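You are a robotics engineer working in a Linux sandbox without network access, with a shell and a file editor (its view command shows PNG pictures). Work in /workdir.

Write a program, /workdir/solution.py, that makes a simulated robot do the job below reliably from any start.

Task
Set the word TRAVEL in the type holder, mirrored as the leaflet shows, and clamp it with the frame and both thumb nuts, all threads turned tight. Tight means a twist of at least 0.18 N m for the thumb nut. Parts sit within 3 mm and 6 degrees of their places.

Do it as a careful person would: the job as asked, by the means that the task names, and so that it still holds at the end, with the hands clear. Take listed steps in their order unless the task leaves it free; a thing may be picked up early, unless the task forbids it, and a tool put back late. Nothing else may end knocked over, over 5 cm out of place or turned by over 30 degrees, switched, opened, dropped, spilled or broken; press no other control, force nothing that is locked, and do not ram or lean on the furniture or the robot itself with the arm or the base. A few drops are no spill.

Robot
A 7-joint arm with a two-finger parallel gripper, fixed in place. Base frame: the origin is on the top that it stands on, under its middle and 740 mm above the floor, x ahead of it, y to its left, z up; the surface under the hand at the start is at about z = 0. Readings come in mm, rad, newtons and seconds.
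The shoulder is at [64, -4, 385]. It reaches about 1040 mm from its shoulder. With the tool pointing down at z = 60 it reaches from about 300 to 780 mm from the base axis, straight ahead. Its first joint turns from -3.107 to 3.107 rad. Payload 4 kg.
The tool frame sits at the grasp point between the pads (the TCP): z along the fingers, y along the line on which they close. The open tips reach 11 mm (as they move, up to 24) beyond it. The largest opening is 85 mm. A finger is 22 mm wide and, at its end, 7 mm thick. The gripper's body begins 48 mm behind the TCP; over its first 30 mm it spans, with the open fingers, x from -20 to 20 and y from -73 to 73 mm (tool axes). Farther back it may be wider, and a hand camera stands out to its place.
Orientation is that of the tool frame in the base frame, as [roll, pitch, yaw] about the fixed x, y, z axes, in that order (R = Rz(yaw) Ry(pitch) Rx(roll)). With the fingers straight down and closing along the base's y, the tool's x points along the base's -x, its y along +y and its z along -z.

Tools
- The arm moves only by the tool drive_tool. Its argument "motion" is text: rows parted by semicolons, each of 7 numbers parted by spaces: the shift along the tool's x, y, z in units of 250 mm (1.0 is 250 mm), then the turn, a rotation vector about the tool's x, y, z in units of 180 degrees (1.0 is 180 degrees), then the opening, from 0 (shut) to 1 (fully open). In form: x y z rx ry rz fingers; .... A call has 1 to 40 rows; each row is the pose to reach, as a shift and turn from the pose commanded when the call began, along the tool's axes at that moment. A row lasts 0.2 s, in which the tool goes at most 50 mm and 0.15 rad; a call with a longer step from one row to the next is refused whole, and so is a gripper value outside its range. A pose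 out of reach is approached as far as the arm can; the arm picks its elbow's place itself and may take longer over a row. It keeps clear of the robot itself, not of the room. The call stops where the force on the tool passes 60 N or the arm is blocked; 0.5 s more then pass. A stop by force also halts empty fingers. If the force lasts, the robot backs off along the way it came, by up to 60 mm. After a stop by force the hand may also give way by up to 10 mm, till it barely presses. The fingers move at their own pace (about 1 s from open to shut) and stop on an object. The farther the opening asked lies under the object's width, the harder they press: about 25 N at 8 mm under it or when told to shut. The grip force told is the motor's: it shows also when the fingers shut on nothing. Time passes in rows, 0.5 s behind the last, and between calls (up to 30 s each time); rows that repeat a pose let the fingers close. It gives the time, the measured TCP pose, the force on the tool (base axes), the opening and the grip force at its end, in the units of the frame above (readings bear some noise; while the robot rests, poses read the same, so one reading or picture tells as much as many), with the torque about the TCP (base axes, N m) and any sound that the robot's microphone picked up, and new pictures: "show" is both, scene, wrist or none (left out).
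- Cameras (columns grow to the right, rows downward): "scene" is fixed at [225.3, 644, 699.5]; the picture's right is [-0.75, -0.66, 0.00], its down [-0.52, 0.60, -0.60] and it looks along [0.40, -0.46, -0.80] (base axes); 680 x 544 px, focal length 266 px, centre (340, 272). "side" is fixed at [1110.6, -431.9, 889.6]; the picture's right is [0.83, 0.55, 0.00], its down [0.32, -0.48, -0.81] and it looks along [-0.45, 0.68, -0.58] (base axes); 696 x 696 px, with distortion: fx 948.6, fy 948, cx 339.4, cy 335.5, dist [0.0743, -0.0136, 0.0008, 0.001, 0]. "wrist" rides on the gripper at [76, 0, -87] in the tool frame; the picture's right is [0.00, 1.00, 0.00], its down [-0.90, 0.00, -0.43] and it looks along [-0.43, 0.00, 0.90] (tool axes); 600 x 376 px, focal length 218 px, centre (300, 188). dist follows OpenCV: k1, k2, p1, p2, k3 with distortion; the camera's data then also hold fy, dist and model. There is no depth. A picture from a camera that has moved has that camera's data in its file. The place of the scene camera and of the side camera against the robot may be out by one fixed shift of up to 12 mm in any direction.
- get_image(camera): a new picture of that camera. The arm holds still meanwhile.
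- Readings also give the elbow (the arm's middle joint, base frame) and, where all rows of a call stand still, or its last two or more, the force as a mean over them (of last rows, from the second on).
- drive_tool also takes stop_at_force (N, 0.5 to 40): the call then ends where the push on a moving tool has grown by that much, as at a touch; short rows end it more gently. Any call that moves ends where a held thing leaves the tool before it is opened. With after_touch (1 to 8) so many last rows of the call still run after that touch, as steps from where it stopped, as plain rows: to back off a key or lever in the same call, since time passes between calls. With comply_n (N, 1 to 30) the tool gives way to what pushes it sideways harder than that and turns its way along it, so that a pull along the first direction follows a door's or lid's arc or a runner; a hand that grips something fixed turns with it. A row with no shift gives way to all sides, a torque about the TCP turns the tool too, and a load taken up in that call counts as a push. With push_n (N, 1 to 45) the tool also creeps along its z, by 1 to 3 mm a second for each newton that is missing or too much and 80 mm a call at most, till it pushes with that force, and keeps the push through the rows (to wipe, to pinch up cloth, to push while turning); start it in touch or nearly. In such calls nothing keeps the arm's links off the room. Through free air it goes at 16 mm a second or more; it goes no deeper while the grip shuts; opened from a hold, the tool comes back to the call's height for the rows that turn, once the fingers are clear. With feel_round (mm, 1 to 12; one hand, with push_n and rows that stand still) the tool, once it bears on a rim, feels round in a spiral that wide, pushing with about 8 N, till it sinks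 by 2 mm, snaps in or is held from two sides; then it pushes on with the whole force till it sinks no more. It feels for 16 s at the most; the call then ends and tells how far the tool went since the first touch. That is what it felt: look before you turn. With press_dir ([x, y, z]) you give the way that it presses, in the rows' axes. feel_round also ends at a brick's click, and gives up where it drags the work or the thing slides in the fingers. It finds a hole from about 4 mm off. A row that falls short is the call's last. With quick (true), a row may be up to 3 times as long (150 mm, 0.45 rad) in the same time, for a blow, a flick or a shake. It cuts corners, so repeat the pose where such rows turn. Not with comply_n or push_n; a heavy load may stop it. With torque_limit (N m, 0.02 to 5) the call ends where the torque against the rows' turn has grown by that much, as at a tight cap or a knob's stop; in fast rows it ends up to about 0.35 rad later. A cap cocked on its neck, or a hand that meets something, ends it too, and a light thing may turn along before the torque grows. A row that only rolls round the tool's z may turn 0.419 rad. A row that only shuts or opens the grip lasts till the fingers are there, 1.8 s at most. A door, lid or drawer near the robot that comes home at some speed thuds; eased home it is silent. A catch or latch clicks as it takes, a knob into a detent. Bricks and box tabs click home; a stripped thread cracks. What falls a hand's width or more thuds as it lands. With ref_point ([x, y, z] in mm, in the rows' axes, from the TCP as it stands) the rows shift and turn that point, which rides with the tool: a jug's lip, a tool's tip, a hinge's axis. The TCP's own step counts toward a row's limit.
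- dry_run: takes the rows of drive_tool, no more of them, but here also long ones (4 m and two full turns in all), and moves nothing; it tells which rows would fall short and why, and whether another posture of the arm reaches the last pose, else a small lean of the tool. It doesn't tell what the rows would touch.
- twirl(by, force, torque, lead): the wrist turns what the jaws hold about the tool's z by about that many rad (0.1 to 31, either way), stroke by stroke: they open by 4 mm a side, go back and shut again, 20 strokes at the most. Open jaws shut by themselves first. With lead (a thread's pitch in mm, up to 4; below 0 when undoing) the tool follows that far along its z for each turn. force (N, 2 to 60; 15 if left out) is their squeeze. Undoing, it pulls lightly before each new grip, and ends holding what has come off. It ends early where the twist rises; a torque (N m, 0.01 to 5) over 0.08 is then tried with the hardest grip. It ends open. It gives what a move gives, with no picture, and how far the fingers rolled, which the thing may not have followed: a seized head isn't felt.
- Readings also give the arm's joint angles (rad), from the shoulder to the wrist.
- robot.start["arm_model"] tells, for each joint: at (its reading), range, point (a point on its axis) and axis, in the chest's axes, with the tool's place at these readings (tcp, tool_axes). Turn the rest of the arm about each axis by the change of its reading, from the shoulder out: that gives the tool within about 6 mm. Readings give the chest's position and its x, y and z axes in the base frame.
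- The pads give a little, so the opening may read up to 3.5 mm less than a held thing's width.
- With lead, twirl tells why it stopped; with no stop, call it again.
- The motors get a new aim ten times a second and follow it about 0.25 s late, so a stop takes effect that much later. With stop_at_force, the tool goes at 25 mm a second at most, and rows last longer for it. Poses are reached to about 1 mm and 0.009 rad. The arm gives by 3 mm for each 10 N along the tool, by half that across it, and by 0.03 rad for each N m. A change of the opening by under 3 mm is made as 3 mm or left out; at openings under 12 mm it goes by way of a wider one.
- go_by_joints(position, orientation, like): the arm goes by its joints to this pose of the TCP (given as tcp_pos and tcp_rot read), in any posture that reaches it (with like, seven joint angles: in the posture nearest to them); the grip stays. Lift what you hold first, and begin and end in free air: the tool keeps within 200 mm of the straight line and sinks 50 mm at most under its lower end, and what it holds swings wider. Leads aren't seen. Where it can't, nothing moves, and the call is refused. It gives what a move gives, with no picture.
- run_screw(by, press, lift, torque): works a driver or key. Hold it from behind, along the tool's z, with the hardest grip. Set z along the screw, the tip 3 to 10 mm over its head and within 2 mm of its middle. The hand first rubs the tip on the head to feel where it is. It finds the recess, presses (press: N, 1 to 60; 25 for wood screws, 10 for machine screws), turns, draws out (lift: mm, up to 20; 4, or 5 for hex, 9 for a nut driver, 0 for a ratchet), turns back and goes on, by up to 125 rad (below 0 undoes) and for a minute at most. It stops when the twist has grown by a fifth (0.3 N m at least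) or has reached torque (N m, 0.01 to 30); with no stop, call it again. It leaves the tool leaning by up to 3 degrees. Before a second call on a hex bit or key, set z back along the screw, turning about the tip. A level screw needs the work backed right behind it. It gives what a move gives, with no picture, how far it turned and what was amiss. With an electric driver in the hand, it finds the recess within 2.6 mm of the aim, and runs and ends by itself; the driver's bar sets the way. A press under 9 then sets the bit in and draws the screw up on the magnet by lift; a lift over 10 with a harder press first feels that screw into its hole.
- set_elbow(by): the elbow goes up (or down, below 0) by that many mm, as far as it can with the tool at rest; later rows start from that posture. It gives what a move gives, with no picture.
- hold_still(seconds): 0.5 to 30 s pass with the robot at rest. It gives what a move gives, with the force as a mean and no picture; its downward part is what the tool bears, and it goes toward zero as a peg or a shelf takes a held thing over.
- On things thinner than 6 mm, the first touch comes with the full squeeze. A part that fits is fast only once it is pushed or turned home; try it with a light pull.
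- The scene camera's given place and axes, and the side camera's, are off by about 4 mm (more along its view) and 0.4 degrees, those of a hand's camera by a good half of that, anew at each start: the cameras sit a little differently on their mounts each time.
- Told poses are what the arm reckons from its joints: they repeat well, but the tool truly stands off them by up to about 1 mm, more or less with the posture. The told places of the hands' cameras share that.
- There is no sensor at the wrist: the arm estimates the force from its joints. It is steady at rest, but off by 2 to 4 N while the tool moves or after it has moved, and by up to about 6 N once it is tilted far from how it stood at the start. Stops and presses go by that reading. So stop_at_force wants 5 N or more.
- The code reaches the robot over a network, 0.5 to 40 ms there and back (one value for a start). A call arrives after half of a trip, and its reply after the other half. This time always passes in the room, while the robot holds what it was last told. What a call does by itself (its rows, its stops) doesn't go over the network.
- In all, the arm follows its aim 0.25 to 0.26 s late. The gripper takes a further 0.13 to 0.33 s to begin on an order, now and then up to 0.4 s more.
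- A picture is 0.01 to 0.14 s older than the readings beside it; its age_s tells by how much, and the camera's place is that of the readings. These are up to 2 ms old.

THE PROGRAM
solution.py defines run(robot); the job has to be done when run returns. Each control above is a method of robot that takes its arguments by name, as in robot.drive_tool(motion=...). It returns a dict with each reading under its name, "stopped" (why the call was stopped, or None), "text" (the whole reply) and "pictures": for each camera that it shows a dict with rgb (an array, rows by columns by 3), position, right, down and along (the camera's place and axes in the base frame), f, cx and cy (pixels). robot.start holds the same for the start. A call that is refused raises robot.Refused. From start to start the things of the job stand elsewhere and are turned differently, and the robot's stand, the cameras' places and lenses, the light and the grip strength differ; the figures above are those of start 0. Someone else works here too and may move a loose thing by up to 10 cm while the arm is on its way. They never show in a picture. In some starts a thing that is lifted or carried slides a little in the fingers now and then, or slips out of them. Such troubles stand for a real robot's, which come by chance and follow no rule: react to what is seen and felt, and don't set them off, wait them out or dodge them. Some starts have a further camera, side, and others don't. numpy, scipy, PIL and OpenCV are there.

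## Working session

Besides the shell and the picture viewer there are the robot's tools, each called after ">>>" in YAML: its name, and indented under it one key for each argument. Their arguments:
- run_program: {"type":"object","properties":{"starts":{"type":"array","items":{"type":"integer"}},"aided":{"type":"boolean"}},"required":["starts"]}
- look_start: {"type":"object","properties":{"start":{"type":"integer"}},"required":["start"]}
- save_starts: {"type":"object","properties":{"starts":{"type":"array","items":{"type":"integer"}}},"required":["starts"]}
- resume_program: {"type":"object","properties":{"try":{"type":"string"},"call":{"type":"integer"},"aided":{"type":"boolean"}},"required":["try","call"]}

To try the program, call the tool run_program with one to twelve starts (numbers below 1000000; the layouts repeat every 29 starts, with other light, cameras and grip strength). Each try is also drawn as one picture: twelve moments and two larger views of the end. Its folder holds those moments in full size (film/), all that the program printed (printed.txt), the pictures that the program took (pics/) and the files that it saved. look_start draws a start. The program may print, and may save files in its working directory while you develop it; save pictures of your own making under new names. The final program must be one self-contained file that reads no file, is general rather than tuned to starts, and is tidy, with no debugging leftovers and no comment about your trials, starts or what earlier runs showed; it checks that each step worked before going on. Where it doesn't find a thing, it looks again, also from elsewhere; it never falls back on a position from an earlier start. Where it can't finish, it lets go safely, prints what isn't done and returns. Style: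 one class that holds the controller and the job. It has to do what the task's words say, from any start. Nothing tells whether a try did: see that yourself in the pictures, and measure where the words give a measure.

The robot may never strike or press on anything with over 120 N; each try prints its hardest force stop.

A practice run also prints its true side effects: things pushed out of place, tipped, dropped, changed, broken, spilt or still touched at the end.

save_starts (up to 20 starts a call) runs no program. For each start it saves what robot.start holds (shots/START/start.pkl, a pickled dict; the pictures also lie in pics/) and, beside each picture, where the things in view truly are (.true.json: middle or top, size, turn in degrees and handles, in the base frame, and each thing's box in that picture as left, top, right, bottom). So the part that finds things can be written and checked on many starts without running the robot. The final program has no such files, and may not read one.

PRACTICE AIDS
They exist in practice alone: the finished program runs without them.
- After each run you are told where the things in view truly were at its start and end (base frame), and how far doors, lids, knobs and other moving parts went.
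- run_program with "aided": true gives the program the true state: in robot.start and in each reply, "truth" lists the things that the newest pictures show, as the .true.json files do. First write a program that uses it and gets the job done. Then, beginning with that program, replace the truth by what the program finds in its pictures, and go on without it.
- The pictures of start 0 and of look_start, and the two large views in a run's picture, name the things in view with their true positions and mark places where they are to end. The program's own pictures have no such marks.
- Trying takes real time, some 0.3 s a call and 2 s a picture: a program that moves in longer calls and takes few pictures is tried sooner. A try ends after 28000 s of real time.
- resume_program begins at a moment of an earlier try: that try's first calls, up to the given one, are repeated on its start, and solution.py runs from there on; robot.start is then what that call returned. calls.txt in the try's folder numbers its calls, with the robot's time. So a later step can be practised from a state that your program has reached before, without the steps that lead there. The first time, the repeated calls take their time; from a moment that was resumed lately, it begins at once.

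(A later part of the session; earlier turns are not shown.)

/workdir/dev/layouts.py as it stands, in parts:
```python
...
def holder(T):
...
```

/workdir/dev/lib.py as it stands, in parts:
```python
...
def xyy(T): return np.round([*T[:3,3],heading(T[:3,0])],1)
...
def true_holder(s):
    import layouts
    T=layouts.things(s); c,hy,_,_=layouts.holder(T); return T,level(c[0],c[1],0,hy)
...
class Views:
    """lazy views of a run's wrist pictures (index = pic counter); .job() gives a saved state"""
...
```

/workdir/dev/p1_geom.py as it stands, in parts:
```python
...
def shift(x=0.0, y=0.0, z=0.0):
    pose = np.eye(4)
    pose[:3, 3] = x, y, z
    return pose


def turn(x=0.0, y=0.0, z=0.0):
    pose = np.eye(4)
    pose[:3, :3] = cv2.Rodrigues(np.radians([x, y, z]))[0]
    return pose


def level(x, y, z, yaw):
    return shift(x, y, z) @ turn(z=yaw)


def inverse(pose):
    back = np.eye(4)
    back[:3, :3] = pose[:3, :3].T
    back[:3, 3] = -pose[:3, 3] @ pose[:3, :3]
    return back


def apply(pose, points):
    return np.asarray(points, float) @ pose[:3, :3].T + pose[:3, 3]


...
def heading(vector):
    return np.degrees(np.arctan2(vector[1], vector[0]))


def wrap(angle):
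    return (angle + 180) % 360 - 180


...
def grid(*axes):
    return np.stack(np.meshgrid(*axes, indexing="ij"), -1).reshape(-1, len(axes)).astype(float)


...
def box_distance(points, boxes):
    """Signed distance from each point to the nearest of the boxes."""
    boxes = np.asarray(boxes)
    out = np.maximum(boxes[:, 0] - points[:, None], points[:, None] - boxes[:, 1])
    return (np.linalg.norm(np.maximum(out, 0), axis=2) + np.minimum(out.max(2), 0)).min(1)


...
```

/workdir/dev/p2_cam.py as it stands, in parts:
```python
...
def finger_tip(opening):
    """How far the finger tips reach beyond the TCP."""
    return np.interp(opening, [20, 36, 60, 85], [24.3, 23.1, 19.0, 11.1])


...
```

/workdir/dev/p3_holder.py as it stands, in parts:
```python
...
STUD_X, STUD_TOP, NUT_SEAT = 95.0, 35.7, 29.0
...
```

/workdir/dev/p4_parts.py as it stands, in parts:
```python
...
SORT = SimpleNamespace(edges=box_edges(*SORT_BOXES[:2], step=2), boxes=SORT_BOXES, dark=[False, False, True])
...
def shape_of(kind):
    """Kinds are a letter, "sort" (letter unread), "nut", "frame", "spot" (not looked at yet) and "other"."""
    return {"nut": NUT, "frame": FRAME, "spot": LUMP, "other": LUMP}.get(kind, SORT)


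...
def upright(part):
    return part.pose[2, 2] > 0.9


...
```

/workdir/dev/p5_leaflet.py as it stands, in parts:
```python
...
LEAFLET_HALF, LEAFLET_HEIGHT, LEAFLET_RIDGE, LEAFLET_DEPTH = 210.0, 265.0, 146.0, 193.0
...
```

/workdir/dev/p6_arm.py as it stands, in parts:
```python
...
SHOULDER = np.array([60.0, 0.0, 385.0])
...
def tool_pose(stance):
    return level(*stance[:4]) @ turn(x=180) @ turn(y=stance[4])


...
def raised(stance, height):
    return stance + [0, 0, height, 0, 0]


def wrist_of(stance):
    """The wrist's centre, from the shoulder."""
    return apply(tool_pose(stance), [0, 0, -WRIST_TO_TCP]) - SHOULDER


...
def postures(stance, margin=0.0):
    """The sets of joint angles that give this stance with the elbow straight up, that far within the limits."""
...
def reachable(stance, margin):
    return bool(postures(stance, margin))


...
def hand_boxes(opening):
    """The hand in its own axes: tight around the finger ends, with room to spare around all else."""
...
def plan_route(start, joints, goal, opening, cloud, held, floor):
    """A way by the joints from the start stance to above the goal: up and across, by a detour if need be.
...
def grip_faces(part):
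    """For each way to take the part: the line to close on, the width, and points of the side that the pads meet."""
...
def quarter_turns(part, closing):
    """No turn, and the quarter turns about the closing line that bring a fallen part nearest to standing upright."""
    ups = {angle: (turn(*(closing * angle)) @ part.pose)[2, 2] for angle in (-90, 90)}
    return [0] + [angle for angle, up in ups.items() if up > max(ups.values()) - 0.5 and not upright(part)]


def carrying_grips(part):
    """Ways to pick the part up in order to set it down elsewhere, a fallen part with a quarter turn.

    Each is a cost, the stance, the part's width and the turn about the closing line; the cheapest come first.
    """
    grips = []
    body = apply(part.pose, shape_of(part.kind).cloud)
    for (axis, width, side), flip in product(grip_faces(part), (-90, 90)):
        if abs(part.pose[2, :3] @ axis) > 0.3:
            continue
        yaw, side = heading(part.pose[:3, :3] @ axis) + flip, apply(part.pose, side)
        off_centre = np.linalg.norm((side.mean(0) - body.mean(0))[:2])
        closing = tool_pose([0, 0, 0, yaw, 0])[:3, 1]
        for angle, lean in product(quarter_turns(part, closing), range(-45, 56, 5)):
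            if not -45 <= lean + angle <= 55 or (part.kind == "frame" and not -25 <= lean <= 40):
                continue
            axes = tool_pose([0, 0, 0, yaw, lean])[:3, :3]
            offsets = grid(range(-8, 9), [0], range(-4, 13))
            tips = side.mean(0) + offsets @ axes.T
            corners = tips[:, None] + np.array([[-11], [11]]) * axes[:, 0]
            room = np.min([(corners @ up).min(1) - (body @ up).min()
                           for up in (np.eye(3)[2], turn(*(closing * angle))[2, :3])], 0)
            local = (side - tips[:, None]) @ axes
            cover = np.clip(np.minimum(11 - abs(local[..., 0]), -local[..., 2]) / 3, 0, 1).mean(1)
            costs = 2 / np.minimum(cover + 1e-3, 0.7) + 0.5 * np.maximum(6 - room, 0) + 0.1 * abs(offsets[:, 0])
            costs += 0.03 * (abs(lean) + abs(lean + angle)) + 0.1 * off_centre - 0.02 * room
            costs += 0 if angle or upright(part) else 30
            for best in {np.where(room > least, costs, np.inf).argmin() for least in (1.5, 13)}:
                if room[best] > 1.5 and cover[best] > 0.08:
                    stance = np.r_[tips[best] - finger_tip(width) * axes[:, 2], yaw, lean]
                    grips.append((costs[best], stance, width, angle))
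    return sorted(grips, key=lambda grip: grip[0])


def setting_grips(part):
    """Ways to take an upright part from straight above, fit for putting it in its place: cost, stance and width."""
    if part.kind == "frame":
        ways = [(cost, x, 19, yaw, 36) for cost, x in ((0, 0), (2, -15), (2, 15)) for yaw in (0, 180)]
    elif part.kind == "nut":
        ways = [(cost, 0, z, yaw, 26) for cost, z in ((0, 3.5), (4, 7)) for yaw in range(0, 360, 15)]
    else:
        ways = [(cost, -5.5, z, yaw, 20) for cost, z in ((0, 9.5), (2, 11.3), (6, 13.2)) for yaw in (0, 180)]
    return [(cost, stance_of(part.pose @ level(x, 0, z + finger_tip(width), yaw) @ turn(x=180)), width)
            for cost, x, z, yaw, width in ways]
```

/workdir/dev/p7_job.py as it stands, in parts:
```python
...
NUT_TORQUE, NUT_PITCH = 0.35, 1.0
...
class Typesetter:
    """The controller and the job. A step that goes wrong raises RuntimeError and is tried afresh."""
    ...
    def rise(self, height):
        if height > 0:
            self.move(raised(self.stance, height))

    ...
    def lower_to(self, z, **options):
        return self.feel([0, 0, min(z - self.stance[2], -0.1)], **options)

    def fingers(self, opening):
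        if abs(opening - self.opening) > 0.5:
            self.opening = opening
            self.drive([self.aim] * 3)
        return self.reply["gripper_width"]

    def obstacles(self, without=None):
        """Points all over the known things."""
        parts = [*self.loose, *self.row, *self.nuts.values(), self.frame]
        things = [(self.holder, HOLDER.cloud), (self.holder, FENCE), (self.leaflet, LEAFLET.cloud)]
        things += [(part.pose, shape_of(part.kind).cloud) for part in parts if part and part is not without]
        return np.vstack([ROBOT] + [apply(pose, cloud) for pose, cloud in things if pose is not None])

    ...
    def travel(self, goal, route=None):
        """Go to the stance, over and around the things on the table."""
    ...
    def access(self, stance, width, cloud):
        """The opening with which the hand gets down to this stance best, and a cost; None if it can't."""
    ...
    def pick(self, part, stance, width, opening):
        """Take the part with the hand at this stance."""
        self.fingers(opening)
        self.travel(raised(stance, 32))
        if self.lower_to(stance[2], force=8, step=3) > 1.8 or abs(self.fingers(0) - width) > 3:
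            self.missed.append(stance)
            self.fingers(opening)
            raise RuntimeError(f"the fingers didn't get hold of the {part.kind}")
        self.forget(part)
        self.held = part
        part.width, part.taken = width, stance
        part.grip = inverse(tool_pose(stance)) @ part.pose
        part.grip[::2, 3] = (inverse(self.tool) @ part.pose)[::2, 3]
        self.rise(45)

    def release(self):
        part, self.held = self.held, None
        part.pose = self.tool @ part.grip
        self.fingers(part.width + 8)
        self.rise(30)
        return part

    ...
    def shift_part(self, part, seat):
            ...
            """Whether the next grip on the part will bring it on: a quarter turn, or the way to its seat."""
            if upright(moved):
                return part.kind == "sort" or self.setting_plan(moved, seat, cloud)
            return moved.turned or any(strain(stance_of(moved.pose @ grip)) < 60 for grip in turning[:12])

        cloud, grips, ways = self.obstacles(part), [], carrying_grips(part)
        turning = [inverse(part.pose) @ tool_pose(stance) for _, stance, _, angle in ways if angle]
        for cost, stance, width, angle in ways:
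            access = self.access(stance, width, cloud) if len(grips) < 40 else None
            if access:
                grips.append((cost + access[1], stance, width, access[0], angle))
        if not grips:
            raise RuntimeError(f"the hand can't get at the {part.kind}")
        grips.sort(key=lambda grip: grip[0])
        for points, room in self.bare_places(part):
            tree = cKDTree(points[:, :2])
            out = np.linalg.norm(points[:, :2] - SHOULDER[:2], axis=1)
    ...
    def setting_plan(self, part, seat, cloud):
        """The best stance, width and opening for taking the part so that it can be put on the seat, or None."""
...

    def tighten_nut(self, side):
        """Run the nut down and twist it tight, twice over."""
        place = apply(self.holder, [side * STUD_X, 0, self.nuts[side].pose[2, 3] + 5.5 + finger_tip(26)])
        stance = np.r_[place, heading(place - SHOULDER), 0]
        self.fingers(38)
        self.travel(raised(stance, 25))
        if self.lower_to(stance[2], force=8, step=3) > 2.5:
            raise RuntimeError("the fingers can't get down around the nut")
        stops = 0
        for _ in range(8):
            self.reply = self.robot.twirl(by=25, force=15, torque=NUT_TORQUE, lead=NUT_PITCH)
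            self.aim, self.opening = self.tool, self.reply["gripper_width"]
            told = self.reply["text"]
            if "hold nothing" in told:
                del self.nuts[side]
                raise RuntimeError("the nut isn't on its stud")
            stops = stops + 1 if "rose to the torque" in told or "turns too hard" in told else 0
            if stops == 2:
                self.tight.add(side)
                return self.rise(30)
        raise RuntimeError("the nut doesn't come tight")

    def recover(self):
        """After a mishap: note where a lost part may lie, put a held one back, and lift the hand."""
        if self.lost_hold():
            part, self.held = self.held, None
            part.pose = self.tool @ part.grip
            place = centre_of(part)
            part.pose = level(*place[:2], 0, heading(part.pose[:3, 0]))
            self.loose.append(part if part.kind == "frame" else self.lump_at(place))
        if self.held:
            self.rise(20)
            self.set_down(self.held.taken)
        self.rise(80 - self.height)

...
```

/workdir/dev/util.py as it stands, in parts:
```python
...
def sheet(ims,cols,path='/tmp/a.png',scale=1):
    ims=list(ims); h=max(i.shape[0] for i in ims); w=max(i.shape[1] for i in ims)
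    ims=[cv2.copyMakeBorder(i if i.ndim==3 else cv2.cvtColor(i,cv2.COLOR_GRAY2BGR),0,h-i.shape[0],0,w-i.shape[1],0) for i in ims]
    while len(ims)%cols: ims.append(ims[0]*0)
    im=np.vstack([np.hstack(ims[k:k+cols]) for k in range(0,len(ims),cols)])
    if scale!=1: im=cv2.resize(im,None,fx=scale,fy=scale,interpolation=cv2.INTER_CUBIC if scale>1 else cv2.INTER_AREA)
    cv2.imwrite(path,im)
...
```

```bash
cd /workdir && cut -c1-400 runs/023_start19/log.txt
```

```text
joints [  6.  55.  29.  99. -41.  36. -83.] [0.25, 0.36, -0.12]
t: 1080.5
tcp_pos: [537.4, -105.2, 59.3]
tcp_rot: [-3.129, -0.002, -2.274]
wrist_force: [2.2, -0.7, 0.2]
mean force: [2.17, -0.68, 0.24]
moment: [0.24, 0.36, -0.11]
gripper_width: 39.5
gripper_force: 0.1
joint angles: [0.099, 0.96, 0.501, 1.735, -0.719, 0.628, -1.457]
elbow: [404.8, 28.0, 622.9]
chest position: [-0.0, 0.1, 384.8]
chest axes: [[1.0, 0.0, 0.0], [0.0, 1.0, 0.0], [0.0, 0.0, 1.0]]
[-0.11, -0.11, -0.11, -0.11, -0.11, -0.11, -0.12, -0.11, -0.11, -0.1, -0.1, -0.11]
[-0.11, -0.1, -0.1, -0.1]
{'name': 'thumb nut', 'centre': [537.0, -106.0, 36.0], 'size': [26.0, 26.0, 14.0], 'yaw': 158.0, 'tilt': 0, 'foot_top_z': [29.0, 43.0]}
feel [[0, 0, -25.00]] t=1122 call=355 pic=1
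-> -0.05 tcp(H) [-94.6, 0.2, 58.8] F(H) [0.7, -2.1, 1.0] w 39.5 
twist -1 8 open [-0.1, -0.1, -0.1, -0.11, -0.1, -0.11] shut [0.03, 0.2, 0.14, 0.23, 0.2, 0.02] 
     held [-0.11, -0.27, -0.08, -0.15, -0.27, -0.31] opened [-0.01, -0.01, -0.02, -0.02, -0.02, -0.02] [158.0, 158.0, 158.0]
twist -1 16 open [-0.02, -0.01, -0.02, -0.02, -0.02, -0.02] shut [0.17, 0.18, 0.08, -0.05, 0.15, -0.12] 
     held [-0.07, -0.3, -0.18, -0.29, -0.14, -0.02] opened [-0.03, -0.02, -0.04, -0.03, -0.03, -0.04] [158.0, 158.0, 158.0]
twist -1 16 open [-0.03, -0.04, -0.03, -0.03, -0.03, -0.03] shut [-0.05, -0.1, 0.0, -0.24, -0.23, -0.23] 
     held [-0.23, -0.11, 0.04, -0.05, -0.11, -0.24] opened [-0.11, -0.11, -0.11, -0.12, -0.12, -0.12] [158.0, 158.0, 158.0]
feel [[0, 0, -25.00]] t=1216 call=448 pic=10
-> 0.15 tcp(H) [-95.4, 0.0, 59.0] F(H) [1.4, -1.7, 1.9] w 38.0 
twist -1 32 open [-0.14, -0.15, -0.15, -0.16, -0.16, -0.15] shut [-0.16, 0.15, 0.1, -0.09, -0.17, -0.16] 
     held [0.1, 0.17, 0.07, 0.01, -0.08, -0.01] opened [-0.34, -0.35, -0.35, -0.34, -0.34, -0.34] [158.0, 157.0, 157.0]
twist -1 32 open [-0.35, -0.34, -0.34, -0.34, -0.34, -0.34] shut [-0.3, -0.32, -0.12, -0.04, -0.05, -0.03] 
     held [0.05, -0.04, -0.01, -0.11, -0.01, -0.05] opened [-0.15, -0.15, -0.14, -0.14, -0.15, -0.15] [157.0, 156.0, 156.0]
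feel [[0, 0, -24.98]] t=1284 call=512 pic=16
-> -0.35 tcp(H) [95.0, -0.0, 58.5] F(H) [0.4, -2.7, 2.4] w 37.7 
twist 1 8 open [-0.03, -0.03, -0.03, -0.04, -0.04, -0.04] shut [-0.1, 0.02, -0.12, 0.21, 0.03, -0.09] 
     held [-0.02, -0.17, -0.23, -0.08, 0.11, 0.02] opened [-0.06, -0.06, -0.06, -0.06, -0.06, -0.06] [-34.0, -36.0, -36.0]
twist 1 16 open [-0.06, -0.06, -0.05, -0.05, -0.07, -0.06] shut [-0.02, -0.03, 0.04, -0.07, 0.01, 0.06] 
     held [-0.12, 0.07, 0.05, -0.01, -0.06, -0.23] opened [-0.13, -0.12, -0.12, -0.12, -0.12, -0.13] [-36.0, -36.0, -36.0]
twist 1 16 open [-0.13, -0.12, -0.12, -0.13, -0.13, -0.13] shut [-0.07, -0.01, -0.17, -0.19, -0.15, -0.03] 
     held [0.07, -0.18, -0.21, -0.22, -0.22, -0.1] opened [-0.06, -0.06, -0.07, -0.07, -0.06, -0.07] [-36.0, -40.0, -40.0]
feel [[0, 0, -25.00]] t=1379 call=605 pic=25
-> -0.15 tcp(H) [95.1, 0.3, 58.7] F(H) [2.7, -1.4, 3.4] w 38.0 
twist 1 32 open [-0.01, -0.02, -0.01, -0.01, -0.02, -0.02] shut [0.01, 0.01, -0.05, -0.05, -0.07, -0.05] 
     held [0.2, 0.06, 0.09, 0.07, -0.04, 0.07] opened [-0.18, -0.16, -0.17, -0.17, -0.17, -0.18] [-40.0, -41.0, -41.0]
twist 1 32 open [-0.18, -0.18, -0.18, -0.18, -0.18, -0.18] shut [-0.09, -0.17, -0.18, -0.19, -0.14, -0.15] 
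     held [0.08, 0.03, 0.11, 0.11, 0.08, 0.13] opened [-0.12, -0.12, -0.12, -0.12, -0.12, -0.13] [-41.0, -42.0, -42.0]
```

```bash
cd /workdir && ls runs | head -40; cut -c1-300 runs/009_*/printed.txt | head -70
```

```text
003_start17
004_start1
005_start1
006_start1
007_start1
008_start1
009_start1
010_start0
010_start17
010_start28
011_start11
011_start2
011_start21
011_start23
011_start4
011_start43
011_start5
011_start7
011_start8
012_start0
013_start0
014_start0
015_start0
016_start0
017_start1
017_start17
017_start5
018_start0
019_start1
019_start17
019_start43
019_start5
020_start20
020_start5
021_start19
021_start23
021_start28
021_start46
021_start5
021_start6
start 169.1 60.5 M 0.13 F 0.7 w 38.5 0.1 yaw 169.2 -2.733  [(37.0, -112.0)] ['fingers rolled: 12.566']
twirl .05 230.6 58.6 M 0.17 F 1.6 w 38.5 0.1 yaw -109.1 -1.504 the twist at the wrist rose to the torque asked for [(36.0, 87.0)] ['fingers rolled: 8.901']
twirl .05 242.8 58.4 M 0.16 F -0.8 w 38.5 0.1 yaw -109.0 -1.504 the twist at the wrist rose to the torque asked for [(36.0, 86.0)] ['fingers rolled: 0.0']
twirl 0.1 254.7 58.4 M 0.1 F -0.1 w 38.5 0.0 yaw -108.9 -1.503 the twist at the wrist rose to the torque asked for [(36.0, 85.0)] ['fingers rolled: 0.0']
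twirl 0.2 266.8 58.2 M 0.11 F -0.7 w 38.5 0.2 yaw -111.8 -1.545 the twist at the wrist rose to the torque asked for [(36.0, 83.0)] ['fingers rolled: 0.035']
twirl 0.3 278.9 58.0 M 0.14 F -0.4 w 38.5 0.1 yaw -115.6 -1.595 the twist at the wrist rose to the torque asked for [(36.0, 79.0)] ['fingers rolled: 0.017']
twirl 0.45 337.7 57.7 M 0.07 F 0.4 w 38.5 0.1 yaw -38.0 -0.52 the twist at the wrist rose to the torque asked for [(36.0, 72.0)] ['fingers rolled: 4.59']
twirl 0.6 378.8 57.6 M 0.06 F 0.0 w 38.8 0.1 yaw -136.9 -1.906 it turns too hard, or the strokes slip, at about 0.54 N m [(36.0, 71.0)] ['fingers rolled: 4.555']
twirl 0.8 415.5 58.0 M -0.04 F -1.4 w 38.5 0.1 yaw -119.8 -1.655  [(36.0, 69.0)] ['fingers rolled: 6.004']
twirl 1.1 450.3 58.0 M 0.19 F -0.1 w 38.5 0.2 yaw -103.1 -1.405  [(36.0, 68.0)] ['fingers rolled: 6.004']
twirl 1.5 483.2 58.3 M 0.17 F 0.0 w 38.8 0.0 yaw -85.5 -1.157  [(36.0, 66.0)] ['fingers rolled: 6.004']
```

```bash
cd /workdir && rm dev/inject.py
cat dev/layouts.py; cat > /tmp/t1.py <<'EOF'
exec(open('/workdir/dev/lib.py').read())
V=Views('021_start6'); J=V.st
print(xyy(J.leaflet), xyy(J.holder), [(p.kind,xyy(p.pose)) for p in J.loose])
L=[p for p in J.loose if p.kind=='L'][0]
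cloud=J.obstacles(L)
for yaw in range(-180,180,15):
    out=[]
    for lean in (-30,-15,0,15,30):
        ax=tool_pose([0,0,0,yaw,lean])[:3,:3]
        tips=L.pose[:3,3]+[0,0,9]
        st=np.r_[tips-24.3*ax[:,2],yaw,lean]; T=tool_pose(st)
        P=apply(inverse(T),cloud); B=hand_boxes(28)
        d=[box_distance(P,[b]).min() for b in B]
        out.append(f"{'R' if reachable(st,2) else '-'} {min(d):6.1f}[{np.argmin(d):2d}] {np.linalg.norm(wrist_of(st)):4.0f}")
    print(yaw,' | '.join(out))
EOF
python /tmp/t1.py
```

```text
import json,glob,numpy as np,cv2,pickle
def things(s):
    T={}
    for f in glob.glob(f'/workdir/shots/{s}/pics/*.true.json'):
        d=json.load(open(f)); d=d['things'] if isinstance(d,dict) else d
        for x in d: T[(x['name'],tuple(np.round(np.array(x['centre'][:2])/3)))]=x
    return list(T.values())
CANDS=[((455,500),90),((455,400),90),((450,-455),0)]+[(c,45) for c in [(569.2,-73.6),(604.5,-38.2),(639.9,-2.9),(533.8,-108.9),(675.2,32.5),(392.4,527.5)]]
def holder(T):
    best=None
    for H,hy in CANDS:
        H=np.array(H,float); a=np.radians(hy); u=np.array([np.cos(a),np.sin(a)]); v=np.array([-u[1],u[0]]); c=0
        for t in T:
            p=np.array(t['centre'][:2])
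            if t['name']=='type board': c+=10*np.linalg.norm(H-215*u-25*v-p)
            if t['name']=='leaflet': c+=min(400,np.linalg.norm(H-40*u+255*v-p))+5*min(40,abs(t['yaw']-hy))
            if t['name']=='clamp frame': c+=np.linalg.norm(H+50*u-120*v-p)+5*abs((t['yaw']-hy+90)%180-90)
        if best is None or c<best[0]: best=(c,H,hy,u,v)
    return best[1:]
STARTS=[s for s in range(29) if s!=14]+[43]
if __name__=='__main__':
    import sys; sys.path.insert(0,'dev')
    from util import sheet
    ims=[]
    for s in STARTS:
        T=things(s); H,hy,u,v=holder(T); k=.36
        im=np.full((330,400,3),235,np.uint8)
        def px(p):
            d=np.asarray(p,float)[...,:2]-H; return np.stack([250+k*d@u,150-k*d@v],-1).round().astype(np.int32)
        def box(c,sz,yaw,col,th=1):
            a=np.radians(yaw); e=np.array([np.cos(a),np.sin(a)]); f=np.array([-e[1],e[0]])
            P=np.array([np.array(c[:2])+i*e*sz[0]/2+j*f*sz[1]/2 for i,j in((-1,-1),(1,-1),(1,1),(-1,1))])
            cv2.polylines(im,[px(P)],True,col,th) if th>0 else cv2.fillPoly(im,[px(P)],col)
        box(H,(250,74),hy,(90,90,90)); box(H+80*v,(22,80),hy,(0,0,200),-1)
        cv2.circle(im,tuple(px([60,0]).tolist()),int(50*k),(0,0,0),2); cv2.circle(im,tuple(px([60,0]).tolist()),int(720*k),(255,170,170),1);cv2.circle(im,tuple(px([60,0]).tolist()),int(250*k),(255,170,170),1)
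        for t in T:
            n=t['name']
            if 'sort' in n: box(t['centre'],t['size'],t['yaw'],(0,140,200),-1); cv2.putText(im,n[7].upper()+('*' if t['tilt'] else ''),tuple((px(t['centre'])+[3,-3]).tolist()),0,.35,(0,0,0))
            elif 'nut' in n: cv2.circle(im,tuple(px(t['centre']).tolist()),5,(0,160,0),-1)
            elif 'frame' in n: box(t['centre'],t['size'],t['yaw'],(0,0,0),-1)
            elif n in('type board','leaflet'): box(t['centre'],t['size'],t['yaw'],(200,0,0))
            else: box(t['centre'],t['size'],t['yaw'],(180,100,180))
        cv2.putText(im,str(s),(5,20),0,.6,(0,0,0),2); cv2.rectangle(im,(0,0),(399,329),(0,0,0)); ims.append(im)
    sheet(ims,5)
[524.2 111.8   0.   49.8] [639.6  -3.9   0.   45. ] [('spot', array([ 219.6, -313.4,    0. ,    0. ])), ('spot', array([ 258.5, -214.6,    0. ,    0. ])), ('spot', array([ 582. , -217.6,    0. ,    0. ])), ('frame', array([754.7, -57.1,   0. ,  25.5])), ('nut', array([735.8, 205.7,   0. ,   0. ])), ('nut', array([824.8, 172.5,   0. ,   0. ])), ('F', array([ 501.8, -137.8,    6. ,   44.5])), ('L', array([317.8, -46.4,   0. , -60.8]))]
-180 -  -17.2[ 7]  134 | -  -10.4[ 5]  185 | -  -20.2[ 5]  265 | -  -21.5[ 5]  351 | -  -21.6[ 5]  436
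-165 -    4.4[ 7]  158 | -   -1.0[ 5]  195 | R  -16.0[ 6]  265 | -  -20.1[ 5]  346 | -  -19.5[ 5]  428
-150 -   12.7[ 9]  193 | -    2.2[10]  211 | R  -13.2[ 6]  265 | -  -26.5[ 6]  337 | -  -25.7[ 6]  413
-135 -   25.2[10]  233 | -   -1.5[10]  230 | R  -10.4[10]  265 | -  -32.3[ 6]  324 | -  -35.6[ 6]  392
-120 R   22.9[ 8]  273 | R   -2.1[10]  252 | R  -17.5[10]  265 | R  -34.4[ 6]  307 | -  -39.2[ 6]  366
-105 R   21.7[ 0]  311 | R   -0.7[10]  274 | R  -16.3[10]  265 | R  -33.2[ 6]  288 | R  -48.6[ 7]  334
-90 R   10.7[ 4]  346 | R   -2.2[10]  295 | R  -17.0[10]  265 | R  -36.3[ 7]  266 | R  -50.9[ 7]  298
-75 R    3.1[ 4]  376 | R   -1.6[ 4]  313 | R  -15.6[10]  265 | -  -35.6[ 7]  244 | R  -49.9[ 7]  258
-60 R   -0.3[ 4]  401 | R   -8.1[ 5]  329 | R  -18.2[ 5]  265 | -  -35.0[ 7]  223 | -  -46.6[ 7]  218
-45 R   -6.0[ 5]  419 | R  -15.9[ 5]  341 | R  -20.1[ 5]  265 | -  -21.2[ 5]  204 | -  -21.9[ 7]  180
-30 R  -15.8[ 5]  432 | R  -20.1[ 5]  349 | R  -19.7[ 5]  265 | -  -21.4[ 5]  191 | -  -21.9[ 5]  148
-15 R  -19.5[ 5]  437 | R  -21.3[ 5]  352 | R  -20.4[ 5]  265 | -  -18.1[ 5]  184 | -  -16.8[ 7]  130
0 R  -21.6[ 5]  436 | R  -21.5[ 5]  351 | R  -20.2[ 5]  265 | -  -10.4[ 5]  185 | -  -17.2[ 7]  134
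15 R  -19.5[ 5]  428 | R  -20.1[ 5]  346 | R  -16.0[ 6]  265 | -   -1.0[ 5]  195 | -    4.4[ 7]  158
30 R  -25.7[ 6]  413 | R  -26.5[ 6]  337 | R  -13.2[ 6]  265 | -   -1.8[ 8]  211 | -    7.1[ 8]  193
45 R  -35.6[ 6]  392 | R  -32.3[ 6]  324 | R  -12.4[ 8]  265 | -   -8.3[ 8]  230 | -    2.9[ 8]  233
60 R  -39.2[ 6]  366 | R  -34.4[ 6]  307 | R  -20.1[ 8]  265 | R  -15.1[ 8]  252 | R    3.6[ 8]  273
75 R  -48.6[ 7]  334 | R  -33.2[ 6]  288 | R  -24.1[ 9]  265 | R  -19.9[ 8]  274 | R    6.9[ 8]  311
90 R  -50.9[ 7]  298 | R  -36.3[ 7]  266 | R  -24.1[ 9]  265 | R  -19.4[ 8]  295 | -    6.7[ 8]  346
105 R  -49.9[ 7]  258 | -  -35.6[ 7]  244 | R  -24.1[ 9]  265 | R  -14.8[ 8]  313 | -    3.1[ 4]  376
120 -  -46.6[ 7]  218 | -  -35.0[ 7]  223 | R  -24.1[ 9]  265 | -   -8.1[ 5]  329 | -   -0.3[ 4]  401
135 -  -21.9[ 7]  180 | -  -21.2[ 5]  204 | R  -20.1[ 5]  265 | -  -15.9[ 5]  341 | -   -6.0[ 5]  419
150 -  -21.9[ 5]  148 | -  -21.4[ 5]  191 | R  -19.7[ 5]  265 | -  -20.1[ 5]  349 | -  -15.8[ 5]  432
165 -  -16.8[ 7]  130 | -  -18.1[ 5]  184 | -  -20.4[ 5]  265 | -  -21.3[ 5]  352 | -  -19.5[ 5]  437
```

```bash
cd /workdir && python - <<'EOF'
import re
p='dev/p6_arm.py'; s=open(p).read()
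old=s[s.index('def carrying_grips'):s.index('def setting_grips')]
new='''def carrying_grips(part):
    """Ways to pick the part up in order to set it down elsewhere, a fallen part with a quarter turn.

    Each is a cost, the stance, the part's width and the turn about the closing line; the cheapest come first.
    In a tight corner a sort may be taken askew.
    """
    grips = []
    body = apply(part.pose, shape_of(part.kind).cloud)
    skews = [0, -15, 15, -30, 30] if shape_of(part.kind) is SORT else [0]
    for (axis, width, side), flip, skew in product(grip_faces(part), (-90, 90), skews):
        if abs(part.pose[2, :3] @ axis) > 0.3:
            continue
        yaw, side = heading(part.pose[:3, :3] @ axis) + flip + skew, apply(part.pose, side)
        off_centre = np.linalg.norm((side.mean(0) - body.mean(0))[:2])
        closing = tool_pose([0, 0, 0, yaw, 0])[:3, 1]
        for angle, lean in product([0] if skew else quarter_turns(part, closing), range(-45, 56, 5)):
            if not -45 <= lean + angle <= 55 or (part.kind == "frame" and not -25 <= lean <= 40):
                continue
            axes = tool_pose([0, 0, 0, yaw, lean])[:3, :3]
            offsets = grid(range(-8, 9), [0], range(-4, 13))
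            tips = side.mean(0) + offsets @ axes.T
            corners = tips[:, None] + np.array([[-11], [11]]) * axes[:, 0]
            room = np.min([(corners @ up).min(1) - (body @ up).min()
                           for up in (np.eye(3)[2], turn(*(closing * angle))[2, :3])], 0)
            local = (side - tips[:, None]) @ axes
            cover = np.clip(np.minimum(11 - abs(local[..., 0]), -local[..., 2]) / 3, 0, 1).mean(1)
            costs = 2 / np.minimum(cover + 1e-3, 0.7) + 0.5 * np.maximum(6 - room, 0) + 0.1 * abs(offsets[:, 0])
            costs += 0.03 * (abs(lean) + abs(lean + angle)) + 0.1 * off_centre - 0.02 * room + 0.25 * abs(skew)
            costs += 0 if angle or upright(part) else 30
            for best in {np.where(room > least, costs, np.inf).argmin() for least in (1.5, 13)}:
                if room[best] > 1.5 and cover[best] > 0.08:
                    stance = np.r_[tips[best] - finger_tip(width) * axes[:, 2], yaw, lean]
                    grips.append((costs[best], stance, width, angle))
    return sorted(grips, key=lambda grip: grip[0])


def span_of(part, stance):
    """How wide the part is along the line on which the hand closes."""
    return np.ptp(apply(part.pose, shape_of(part.kind).cloud) @ tool_pose(stance)[:3, 1])


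'''
s=s.replace(old,new); open(p,'w').write(s)

p='dev/p7_job.py'; s=open(p).read()
s=s.replace('''            access = self.access(stance, width, cloud) if len(grips) < 40 else None''','''            access = self.access(stance, max(width, span_of(part, stance)), cloud) if len(grips) < 40 else None''')
s=s.replace('''        if self.lower_to(stance[2], force=8, step=3) > 1.8 or abs(self.fingers(0) - width) > 3:''','''        if self.lower_to(stance[2], force=8, step=3) > 1.8 or not width - 3 < self.fingers(0) < opening - 3:''')
s=s.replace('''        self.fingers(part.width + 8)
''','''        self.fingers(max(part.width, self.reply["gripper_width"]) + 8)
''')
old=s[s.index('    def tighten_nut'):s.index('    def recover')]
new='''    def twirl_nut(self, side):
        """One spell of strokes on the nut, begun with the arm unwound. Returns how firmly it held, from 0 to 2."""
        place = apply(self.holder, [side * STUD_X, 0, NUT_SEAT + 6 + finger_tip(26)])
        stance = np.r_[place, heading(place - SHOULDER), 0]
        self.fingers(38)
        self.travel(raised(stance, 25))
        if self.lower_to(stance[2], force=8, step=3) > 2.5:
            raise RuntimeError("the fingers can't get down around the nut")
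        self.reply = reply = self.robot.twirl(by=25, force=15, torque=NUT_TORQUE, lead=NUT_PITCH)
        self.aim, self.opening = self.tool, reply["gripper_width"]
        self.fingers(max(self.opening, 38))
        self.rise(30)
        if "hold nothing" in reply["text"]:
            del self.nuts[side]
            raise RuntimeError("the nut isn't on its stud")
        if "rose to the torque" in reply["text"] or "turns too hard" in reply["text"]:
            return 2
        # On a seated nut the fingers may slip before the torque is reached; the strokes then stay short.
        return int(not reply["stopped"] and reply["fingers rolled"] < 2 * reply["strokes"])

    def tighten_nut(self, side):
        """Run the nut down and twist it tight, then try it again."""
        firmness = 0
        for _ in range(8):
            held = self.twirl_nut(side)
            firmness = firmness + held if held else 0
            if firmness >= 3:
                return self.tight.add(side)
        raise RuntimeError("the nut doesn't come tight")

'''
s=s.replace(old,new)
open(p,'w').write(s)
EOF
cat > dev/mc.py <<'EOF'
exec(open('/workdir/dev/lib.py').read())
import layouts
def scene(s):
    T,H=true_holder(s); J=Typesetter.__new__(Typesetter)
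    lf=[t for t in T if t['name']=='leaflet'][0]
    J.holder=H; J.leaflet=level(*lf['centre'][:2],0,lf['yaw'])@shift(0,-LEAFLET_DEPTH/2)
    J.loose=[];J.row=[];J.nuts={};J.frame=None;J.missed=[];J.held=None
    return J,T
def gettable(J,part,seat):
    cloud=J.obstacles(part); home=np.r_[apply(J.holder,[0,-30,200]),heading(J.holder[:3,3]-SHOULDER),0]; q=postures(home)[0]
    plan=J.setting_plan(part,seat,cloud) if upright(part) else None
    cands=[('set',*plan)] if plan else []
    if not plan:
        for cost,stance,width,angle in carrying_grips(part):
            a=J.access(stance,max(width,span_of(part,stance)),cloud)
            if a: cands.append((f'carry{cost:.0f}',stance,width,a[0])); break
    for name,stance,width,opening in cands:
        if plan_route(home,q,raised(stance,32),opening,np.vstack([cloud,apply(part.pose,shape_of(part.kind).cloud)]),None,35) is None: return name+' NOROUTE'
        held=SimpleNamespace(kind=part.kind,grip=inverse(tool_pose(stance))@part.pose)
        up=raised(stance,45)
        if plan_route(up,postures(up)[0],home,width,cloud,held,35) is None: return name+' NOWAYBACK'
        return name
    return 'NONE'
if __name__=='__main__':
  for s in layouts.STARTS:
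    J,T=scene(s); out=[]
    for t in T:
        n=t['name']
        if 'sort' in n and n[7] not in 'fk' and not t['tilt']: J.loose.append(SimpleNamespace(kind=n[7].upper(),pose=level(*t['centre'][:2],0,t['yaw'])))
        elif 'nut' in n: J.loose.append(SimpleNamespace(kind='nut',pose=level(*t['centre'][:2],0,0)))
        elif 'clamp frame' in n: J.loose.append(SimpleNamespace(kind='frame',pose=level(*t['centre'][:2],0,t['yaw'])))
    t0=time.time()
    for p in J.loose:
        r=gettable(J,p,J.holder@shift(0,0,42 if p.kind!='frame' else 24))
        if r!='set': out.append((p.kind,r,apply(inverse(J.leaflet),p.pose[:3,3])[:2].round().tolist()))
    print(s,xyy(inverse(J.holder)@J.leaflet),len(J.loose),out,round(time.time()-t0),flush=True)
EOF
timeout 570 python dev/mc.py
```

```text
Traceback (most recent call last):
  File "/workdir/dev/mc.py", line 26, in <module>
    J,T=scene(s); out=[]
        ~~~~~^^^
  File "/workdir/dev/mc.py", line 5, in scene
    lf=[t for t in T if t['name']=='leaflet'][0]
       ~~~~~~~~~~~~~~~~~~~~~~~~~~~~~~~~~~~~~~^^^
IndexError: list index out of range
```

```bash
cd /workdir && python - <<'EOF'
exec(open('/workdir/dev/lib.py').read())
import layouts
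for s in layouts.STARTS:
    T,H=true_holder(s)
    print(s,xyy(H),[(t['name'],apply(inverse(H),t['centre']).round().tolist(),round(wrap(t['yaw']-xyy(H)[3])),t['size']) for t in T if 'leaflet' in t['name']], sum('sort' in t['name'] for t in T), sum('nut' in t['name'] for t in T))
EOF
```

```text
0 [455. 500.   0.  90.] [] 6 2
1 [569.2 -73.6   0.   45. ] [('leaflet', [-63.0, 242.0, 133.0], 2, [420.0, 193.0, 265.0])] 8 2
2 [604.5 -38.2   0.   45. ] [('leaflet', [-86.0, 247.0, 133.0], -8, [420.0, 193.0, 265.0])] 8 2
3 [455. 500.   0.  90.] [] 8 2
4 [569.2 -73.6   0.   45. ] [] 8 2
5 [392.4 527.5   0.   45. ] [('leaflet', [-12.0, 260.0, 133.0], -6, [420.0, 193.0, 265.0])] 8 2
6 [639.9  -2.9   0.   45. ] [('leaflet', [-9.0, 259.0, 133.0], 5, [420.0, 193.0, 265.0])] 6 2
7 [455. 400.   0.  90.] [('leaflet', [-5.0, 275.0, 133.0], 4, [420.0, 193.0, 265.0])] 7 2
8 [675.2  32.5   0.   45. ] [('leaflet', [-54.0, 237.0, 133.0], -5, [420.0, 193.0, 265.0])] 7 2
9 [455. 400.   0.  90.] [('leaflet', [-21.0, 278.0, 133.0], 4, [420.0, 193.0, 265.0])] 6 2
10 [455. 400.   0.  90.] [('leaflet', [-14.0, 252.0, 133.0], 6, [420.0, 193.0, 265.0])] 8 2
11 [455. 500.   0.  90.] [('leaflet', [-82.0, 256.0, 133.0], 8, [420.0, 193.0, 265.0])] 8 2
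12 [675.2  32.5   0.   45. ] [] 6 2
13 [455. 500.   0.  90.] [] 8 2
15 [ 533.8 -108.9    0.    45. ] [('leaflet', [29.0, 251.0, 133.0], -6, [420.0, 193.0, 265.0])] 8 2
16 [ 533.8 -108.9    0.    45. ] [('leaflet', [-20.0, 254.0, 133.0], 1, [420.0, 193.0, 265.0])] 8 2
17 [604.5 -38.2   0.   45. ] [] 8 2
18 [569.2 -73.6   0.   45. ] [('leaflet', [-0.0, 233.0, 133.0], 0, [420.0, 193.0, 265.0])] 8 2
19 [604.5 -38.2   0.   45. ] [('leaflet', [-75.0, 234.0, 133.0], -1, [420.0, 193.0, 265.0])] 6 2
20 [455. 500.   0.  90.] [] 8 2
21 [ 533.8 -108.9    0.    45. ] [] 8 2
22 [639.9  -2.9   0.   45. ] [('leaflet', [-73.0, 258.0, 133.0], -11, [420.0, 193.0, 265.0])] 8 2
23 [569.2 -73.6   0.   45. ] [('leaflet', [-16.0, 247.0, 133.0], 9, [420.0, 193.0, 265.0])] 8 2
24 [455. 500.   0.  90.] [('leaflet', [-42.0, 275.0, 133.0], 9, [420.0, 193.0, 265.0])] 7 2
25 [639.9  -2.9   0.   45. ] [('leaflet', [-78.0, 264.0, 133.0], 4, [420.0, 193.0, 265.0])] 6 2
26 [604.5 -38.2   0.   45. ] [] 8 2
27 [639.9  -2.9   0.   45. ] [('leaflet', [-54.0, 276.0, 133.0], -5, [420.0, 193.0, 265.0])] 8 2
28 [ 450. -455.    0.    0.] [] 6 2
43 [604.5 -38.2   0.   45. ] [('leaflet', [-2.0, 276.0, 133.0], -7, [420.0, 193.0, 265.0])] 7 2
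```

```bash
cd /workdir && python - <<'EOF'
s=open('dev/mc.py').read()
s=s.replace("""    lf=[t for t in T if t['name']=='leaflet'][0]
    J.holder=H; J.leaflet=level(*lf['centre'][:2],0,lf['yaw'])@shift(0,-LEAFLET_DEPTH/2)
""","""    lf=[level(*t['centre'][:2],0,t['yaw']) for t in T if t['name']=='leaflet'] or [H@level(-40,270,0,0)]
    J.holder=H; J.leaflet=lf[0]@shift(0,-LEAFLET_DEPTH/2)
""")
open('dev/mc.py','w').write(s)
EOF
timeout 570 python dev/mc.py
```

```text
0 [-40.  173.5   0.    0. ] 9 [('frame', 'carry3', [109.0, -288.0]), ('nut', 'carry8', [285.0, -300.0])] 2
1 [-59.3 145.2   0.    2. ] 8 [] 1
2 [-99.2 151.7   0.   -8. ] 9 [] 1
3 [-40.  173.5   0.    0. ] 9 [('frame', 'carry4', [124.0, -274.0]), ('nut', 'carry7', [102.0, -362.0])] 1
4 [-40.  173.5   0.   -0. ] 9 [] 1
5 [-22.  164.2   0.   -6. ] 9 [('R', 'carry4', [-290.0, -266.0]), ('E', 'carry5', [-245.0, 8.0]), ('nut', 'carry7', [306.0, -262.0])] 3
6 [ -0.8 163.2   0.    5. ] 9 [('L', 'carry12', [-253.0, 57.0]), ('nut', 'carry6', [241.0, -192.0])] 2
7 [  1.7 178.7   0.    4. ] 9 [('nut', 'carry6', [210.0, -276.0])] 1
8 [-61.9 140.5   0.   -5. ] 9 [('frame', 'carry4', [242.0, -245.0]), ('nut', 'carry6', [253.0, -121.0])] 1
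9 [-14.3 181.7   0.    4. ] 9 [('nut', 'carry5', [154.0, -267.0])] 1
10 [ -3.9 156.    0.    6. ] 9 [('frame', 'carry3', [85.0, -300.0])] 1
11 [-68.6 160.4   0.    8. ] 9 [('frame', 'carry5', [206.0, -335.0]), ('nut', 'carry6', [258.0, -163.0]), ('nut', 'carry5', [207.0, -116.0])] 1
12 [-40.  173.5   0.   -0. ] 9 [('nut', 'carry7', [262.0, -210.0])] 1
13 [-40.  173.5   0.    0. ] 9 [('nut', 'carry7', [233.0, -302.0]), ('nut', 'carry6', [248.0, -95.0])] 1
15 [ 19.  154.8   0.   -6. ] 9 [('T', 'NONE', [-23.0, -62.0])] 7
16 [-18.  157.9   0.    1. ] 9 [] 1
17 [-40.  173.5   0.   -0. ] 7 [('nut', 'carry7', [363.0, -203.0]), ('nut', 'carry6', [288.0, -273.0])] 1
18 [ -0.4 136.7   0.   -0. ] 9 [('E', 'carry4', [-99.0, -34.0]), ('nut', 'carry5', [185.0, -292.0])] 2
19 [-76.8 137.4   0.   -1. ] 9 [('A', 'carry6', [-252.0, 26.0])] 2
20 [-40.  173.5   0.    0. ] 9 [('nut', 'carry6', [227.0, -145.0]), ('nut', 'carry6', [193.0, -215.0])] 1
21 [-40.  173.5   0.   -0. ] 9 [('V', 'carry20', [27.0, -109.0])] 5
22 [-91.2 163.2   0.  -11. ] 9 [('nut', 'carry6', [276.0, -240.0])] 1
23 [ -0.9 152.    0.    9. ] 9 [('R', 'carry7', [-281.0, 77.0]), ('nut', 'carry6', [144.0, -347.0])] 2
24 [-26.9 179.7   0.    9. ] 9 [('nut', 'carry6', [157.0, -199.0]), ('nut', 'carry7', [156.0, -267.0])] 1
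25 [-71.8 167.3   0.    4. ] 9 [('nut', 'carry7', [256.0, -331.0])] 1
26 [-40.  173.5   0.   -0. ] 9 [] 2
27 [-62.2 179.5   0.   -5. ] 9 [('nut', 'carry6', [312.0, -206.0])] 1
28 [-40.  173.5   0.    0. ] 9 [('A', 'carry12 NOROUTE', [-238.0, 68.0]), ('frame', 'carry4', [155.0, -320.0])] 8
43 [-13.4 180.5   0.   -7. ] 8 [('nut', 'carry5', [215.0, -272.0])] 1
```

```bash
cd /workdir && ls shots/15/pics shots/21/pics; python - <<'EOF'
exec(open('/workdir/dev/lib.py').read())
for s in (15,21):
    T,H=true_holder(s); print(s,xyy(H),[(t['name'],apply(inverse(H),t['centre']).round().tolist()[:2]) for t in T])
sheet([cv2.resize(cv2.imread(f'shots/{s}/pics/000_wrist.png'),None,fx=1.4,fy=1.4) for s in (15,21)],2)
EOF
```

```text
shots/15/pics:
000_scene.json
000_scene.png
000_scene.true.json
000_side.json
000_side.png
000_side.true.json
000_wrist.json
000_wrist.png
000_wrist.true.json

shots/21/pics:
000_scene.json
000_scene.png
000_scene.true.json
000_side.json
000_side.png
000_side.true.json
000_wrist.json
000_wrist.png
000_wrist.true.json
15 [ 533.8 -108.9    0.    45. ] [('letter t sort', [-11.0, 95.0]), ('letter r sort', [-233.0, 27.0]), ('letter a sort', [-25.0, -180.0]), ('letter v sort', [-271.0, 121.0]), ('letter e sort', [-94.0, 74.0]), ('letter l sort', [-196.0, 51.0]), ('clamp frame', [71.0, -98.0]), ('thumb nut', [186.0, 77.0]), ('thumb nut', [226.0, -122.0]), ('letter k sort', [-160.0, -115.0]), ('letter f sort', [-181.0, -4.0]), ('type board', [-199.0, -36.0]), ('leaflet', [29.0, 251.0])]
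21 [ 533.8 -108.9    0.    45. ] [('letter t sort', [-60.0, -101.0]), ('letter r sort', [1.0, -146.0]), ('letter a sort', [-249.0, -130.0]), ('letter v sort', [-13.0, 64.0]), ('letter e sort', [-122.0, 125.0]), ('letter l sort', [-141.0, 4.0]), ('clamp frame', [148.0, -104.0]), ('thumb nut', [288.0, 114.0]), ('thumb nut', [110.0, 79.0]), ('letter k sort', [-191.0, -140.0]), ('letter f sort', [-165.0, -31.0]), ('type board', [-195.0, -53.0]), ('knobbed cover', [-366.0, 119.0]), ('stud box', [-366.0, 200.0]), ('long divider', [-455.0, 179.0]), ('cross divider', [-495.0, 179.0])]
```

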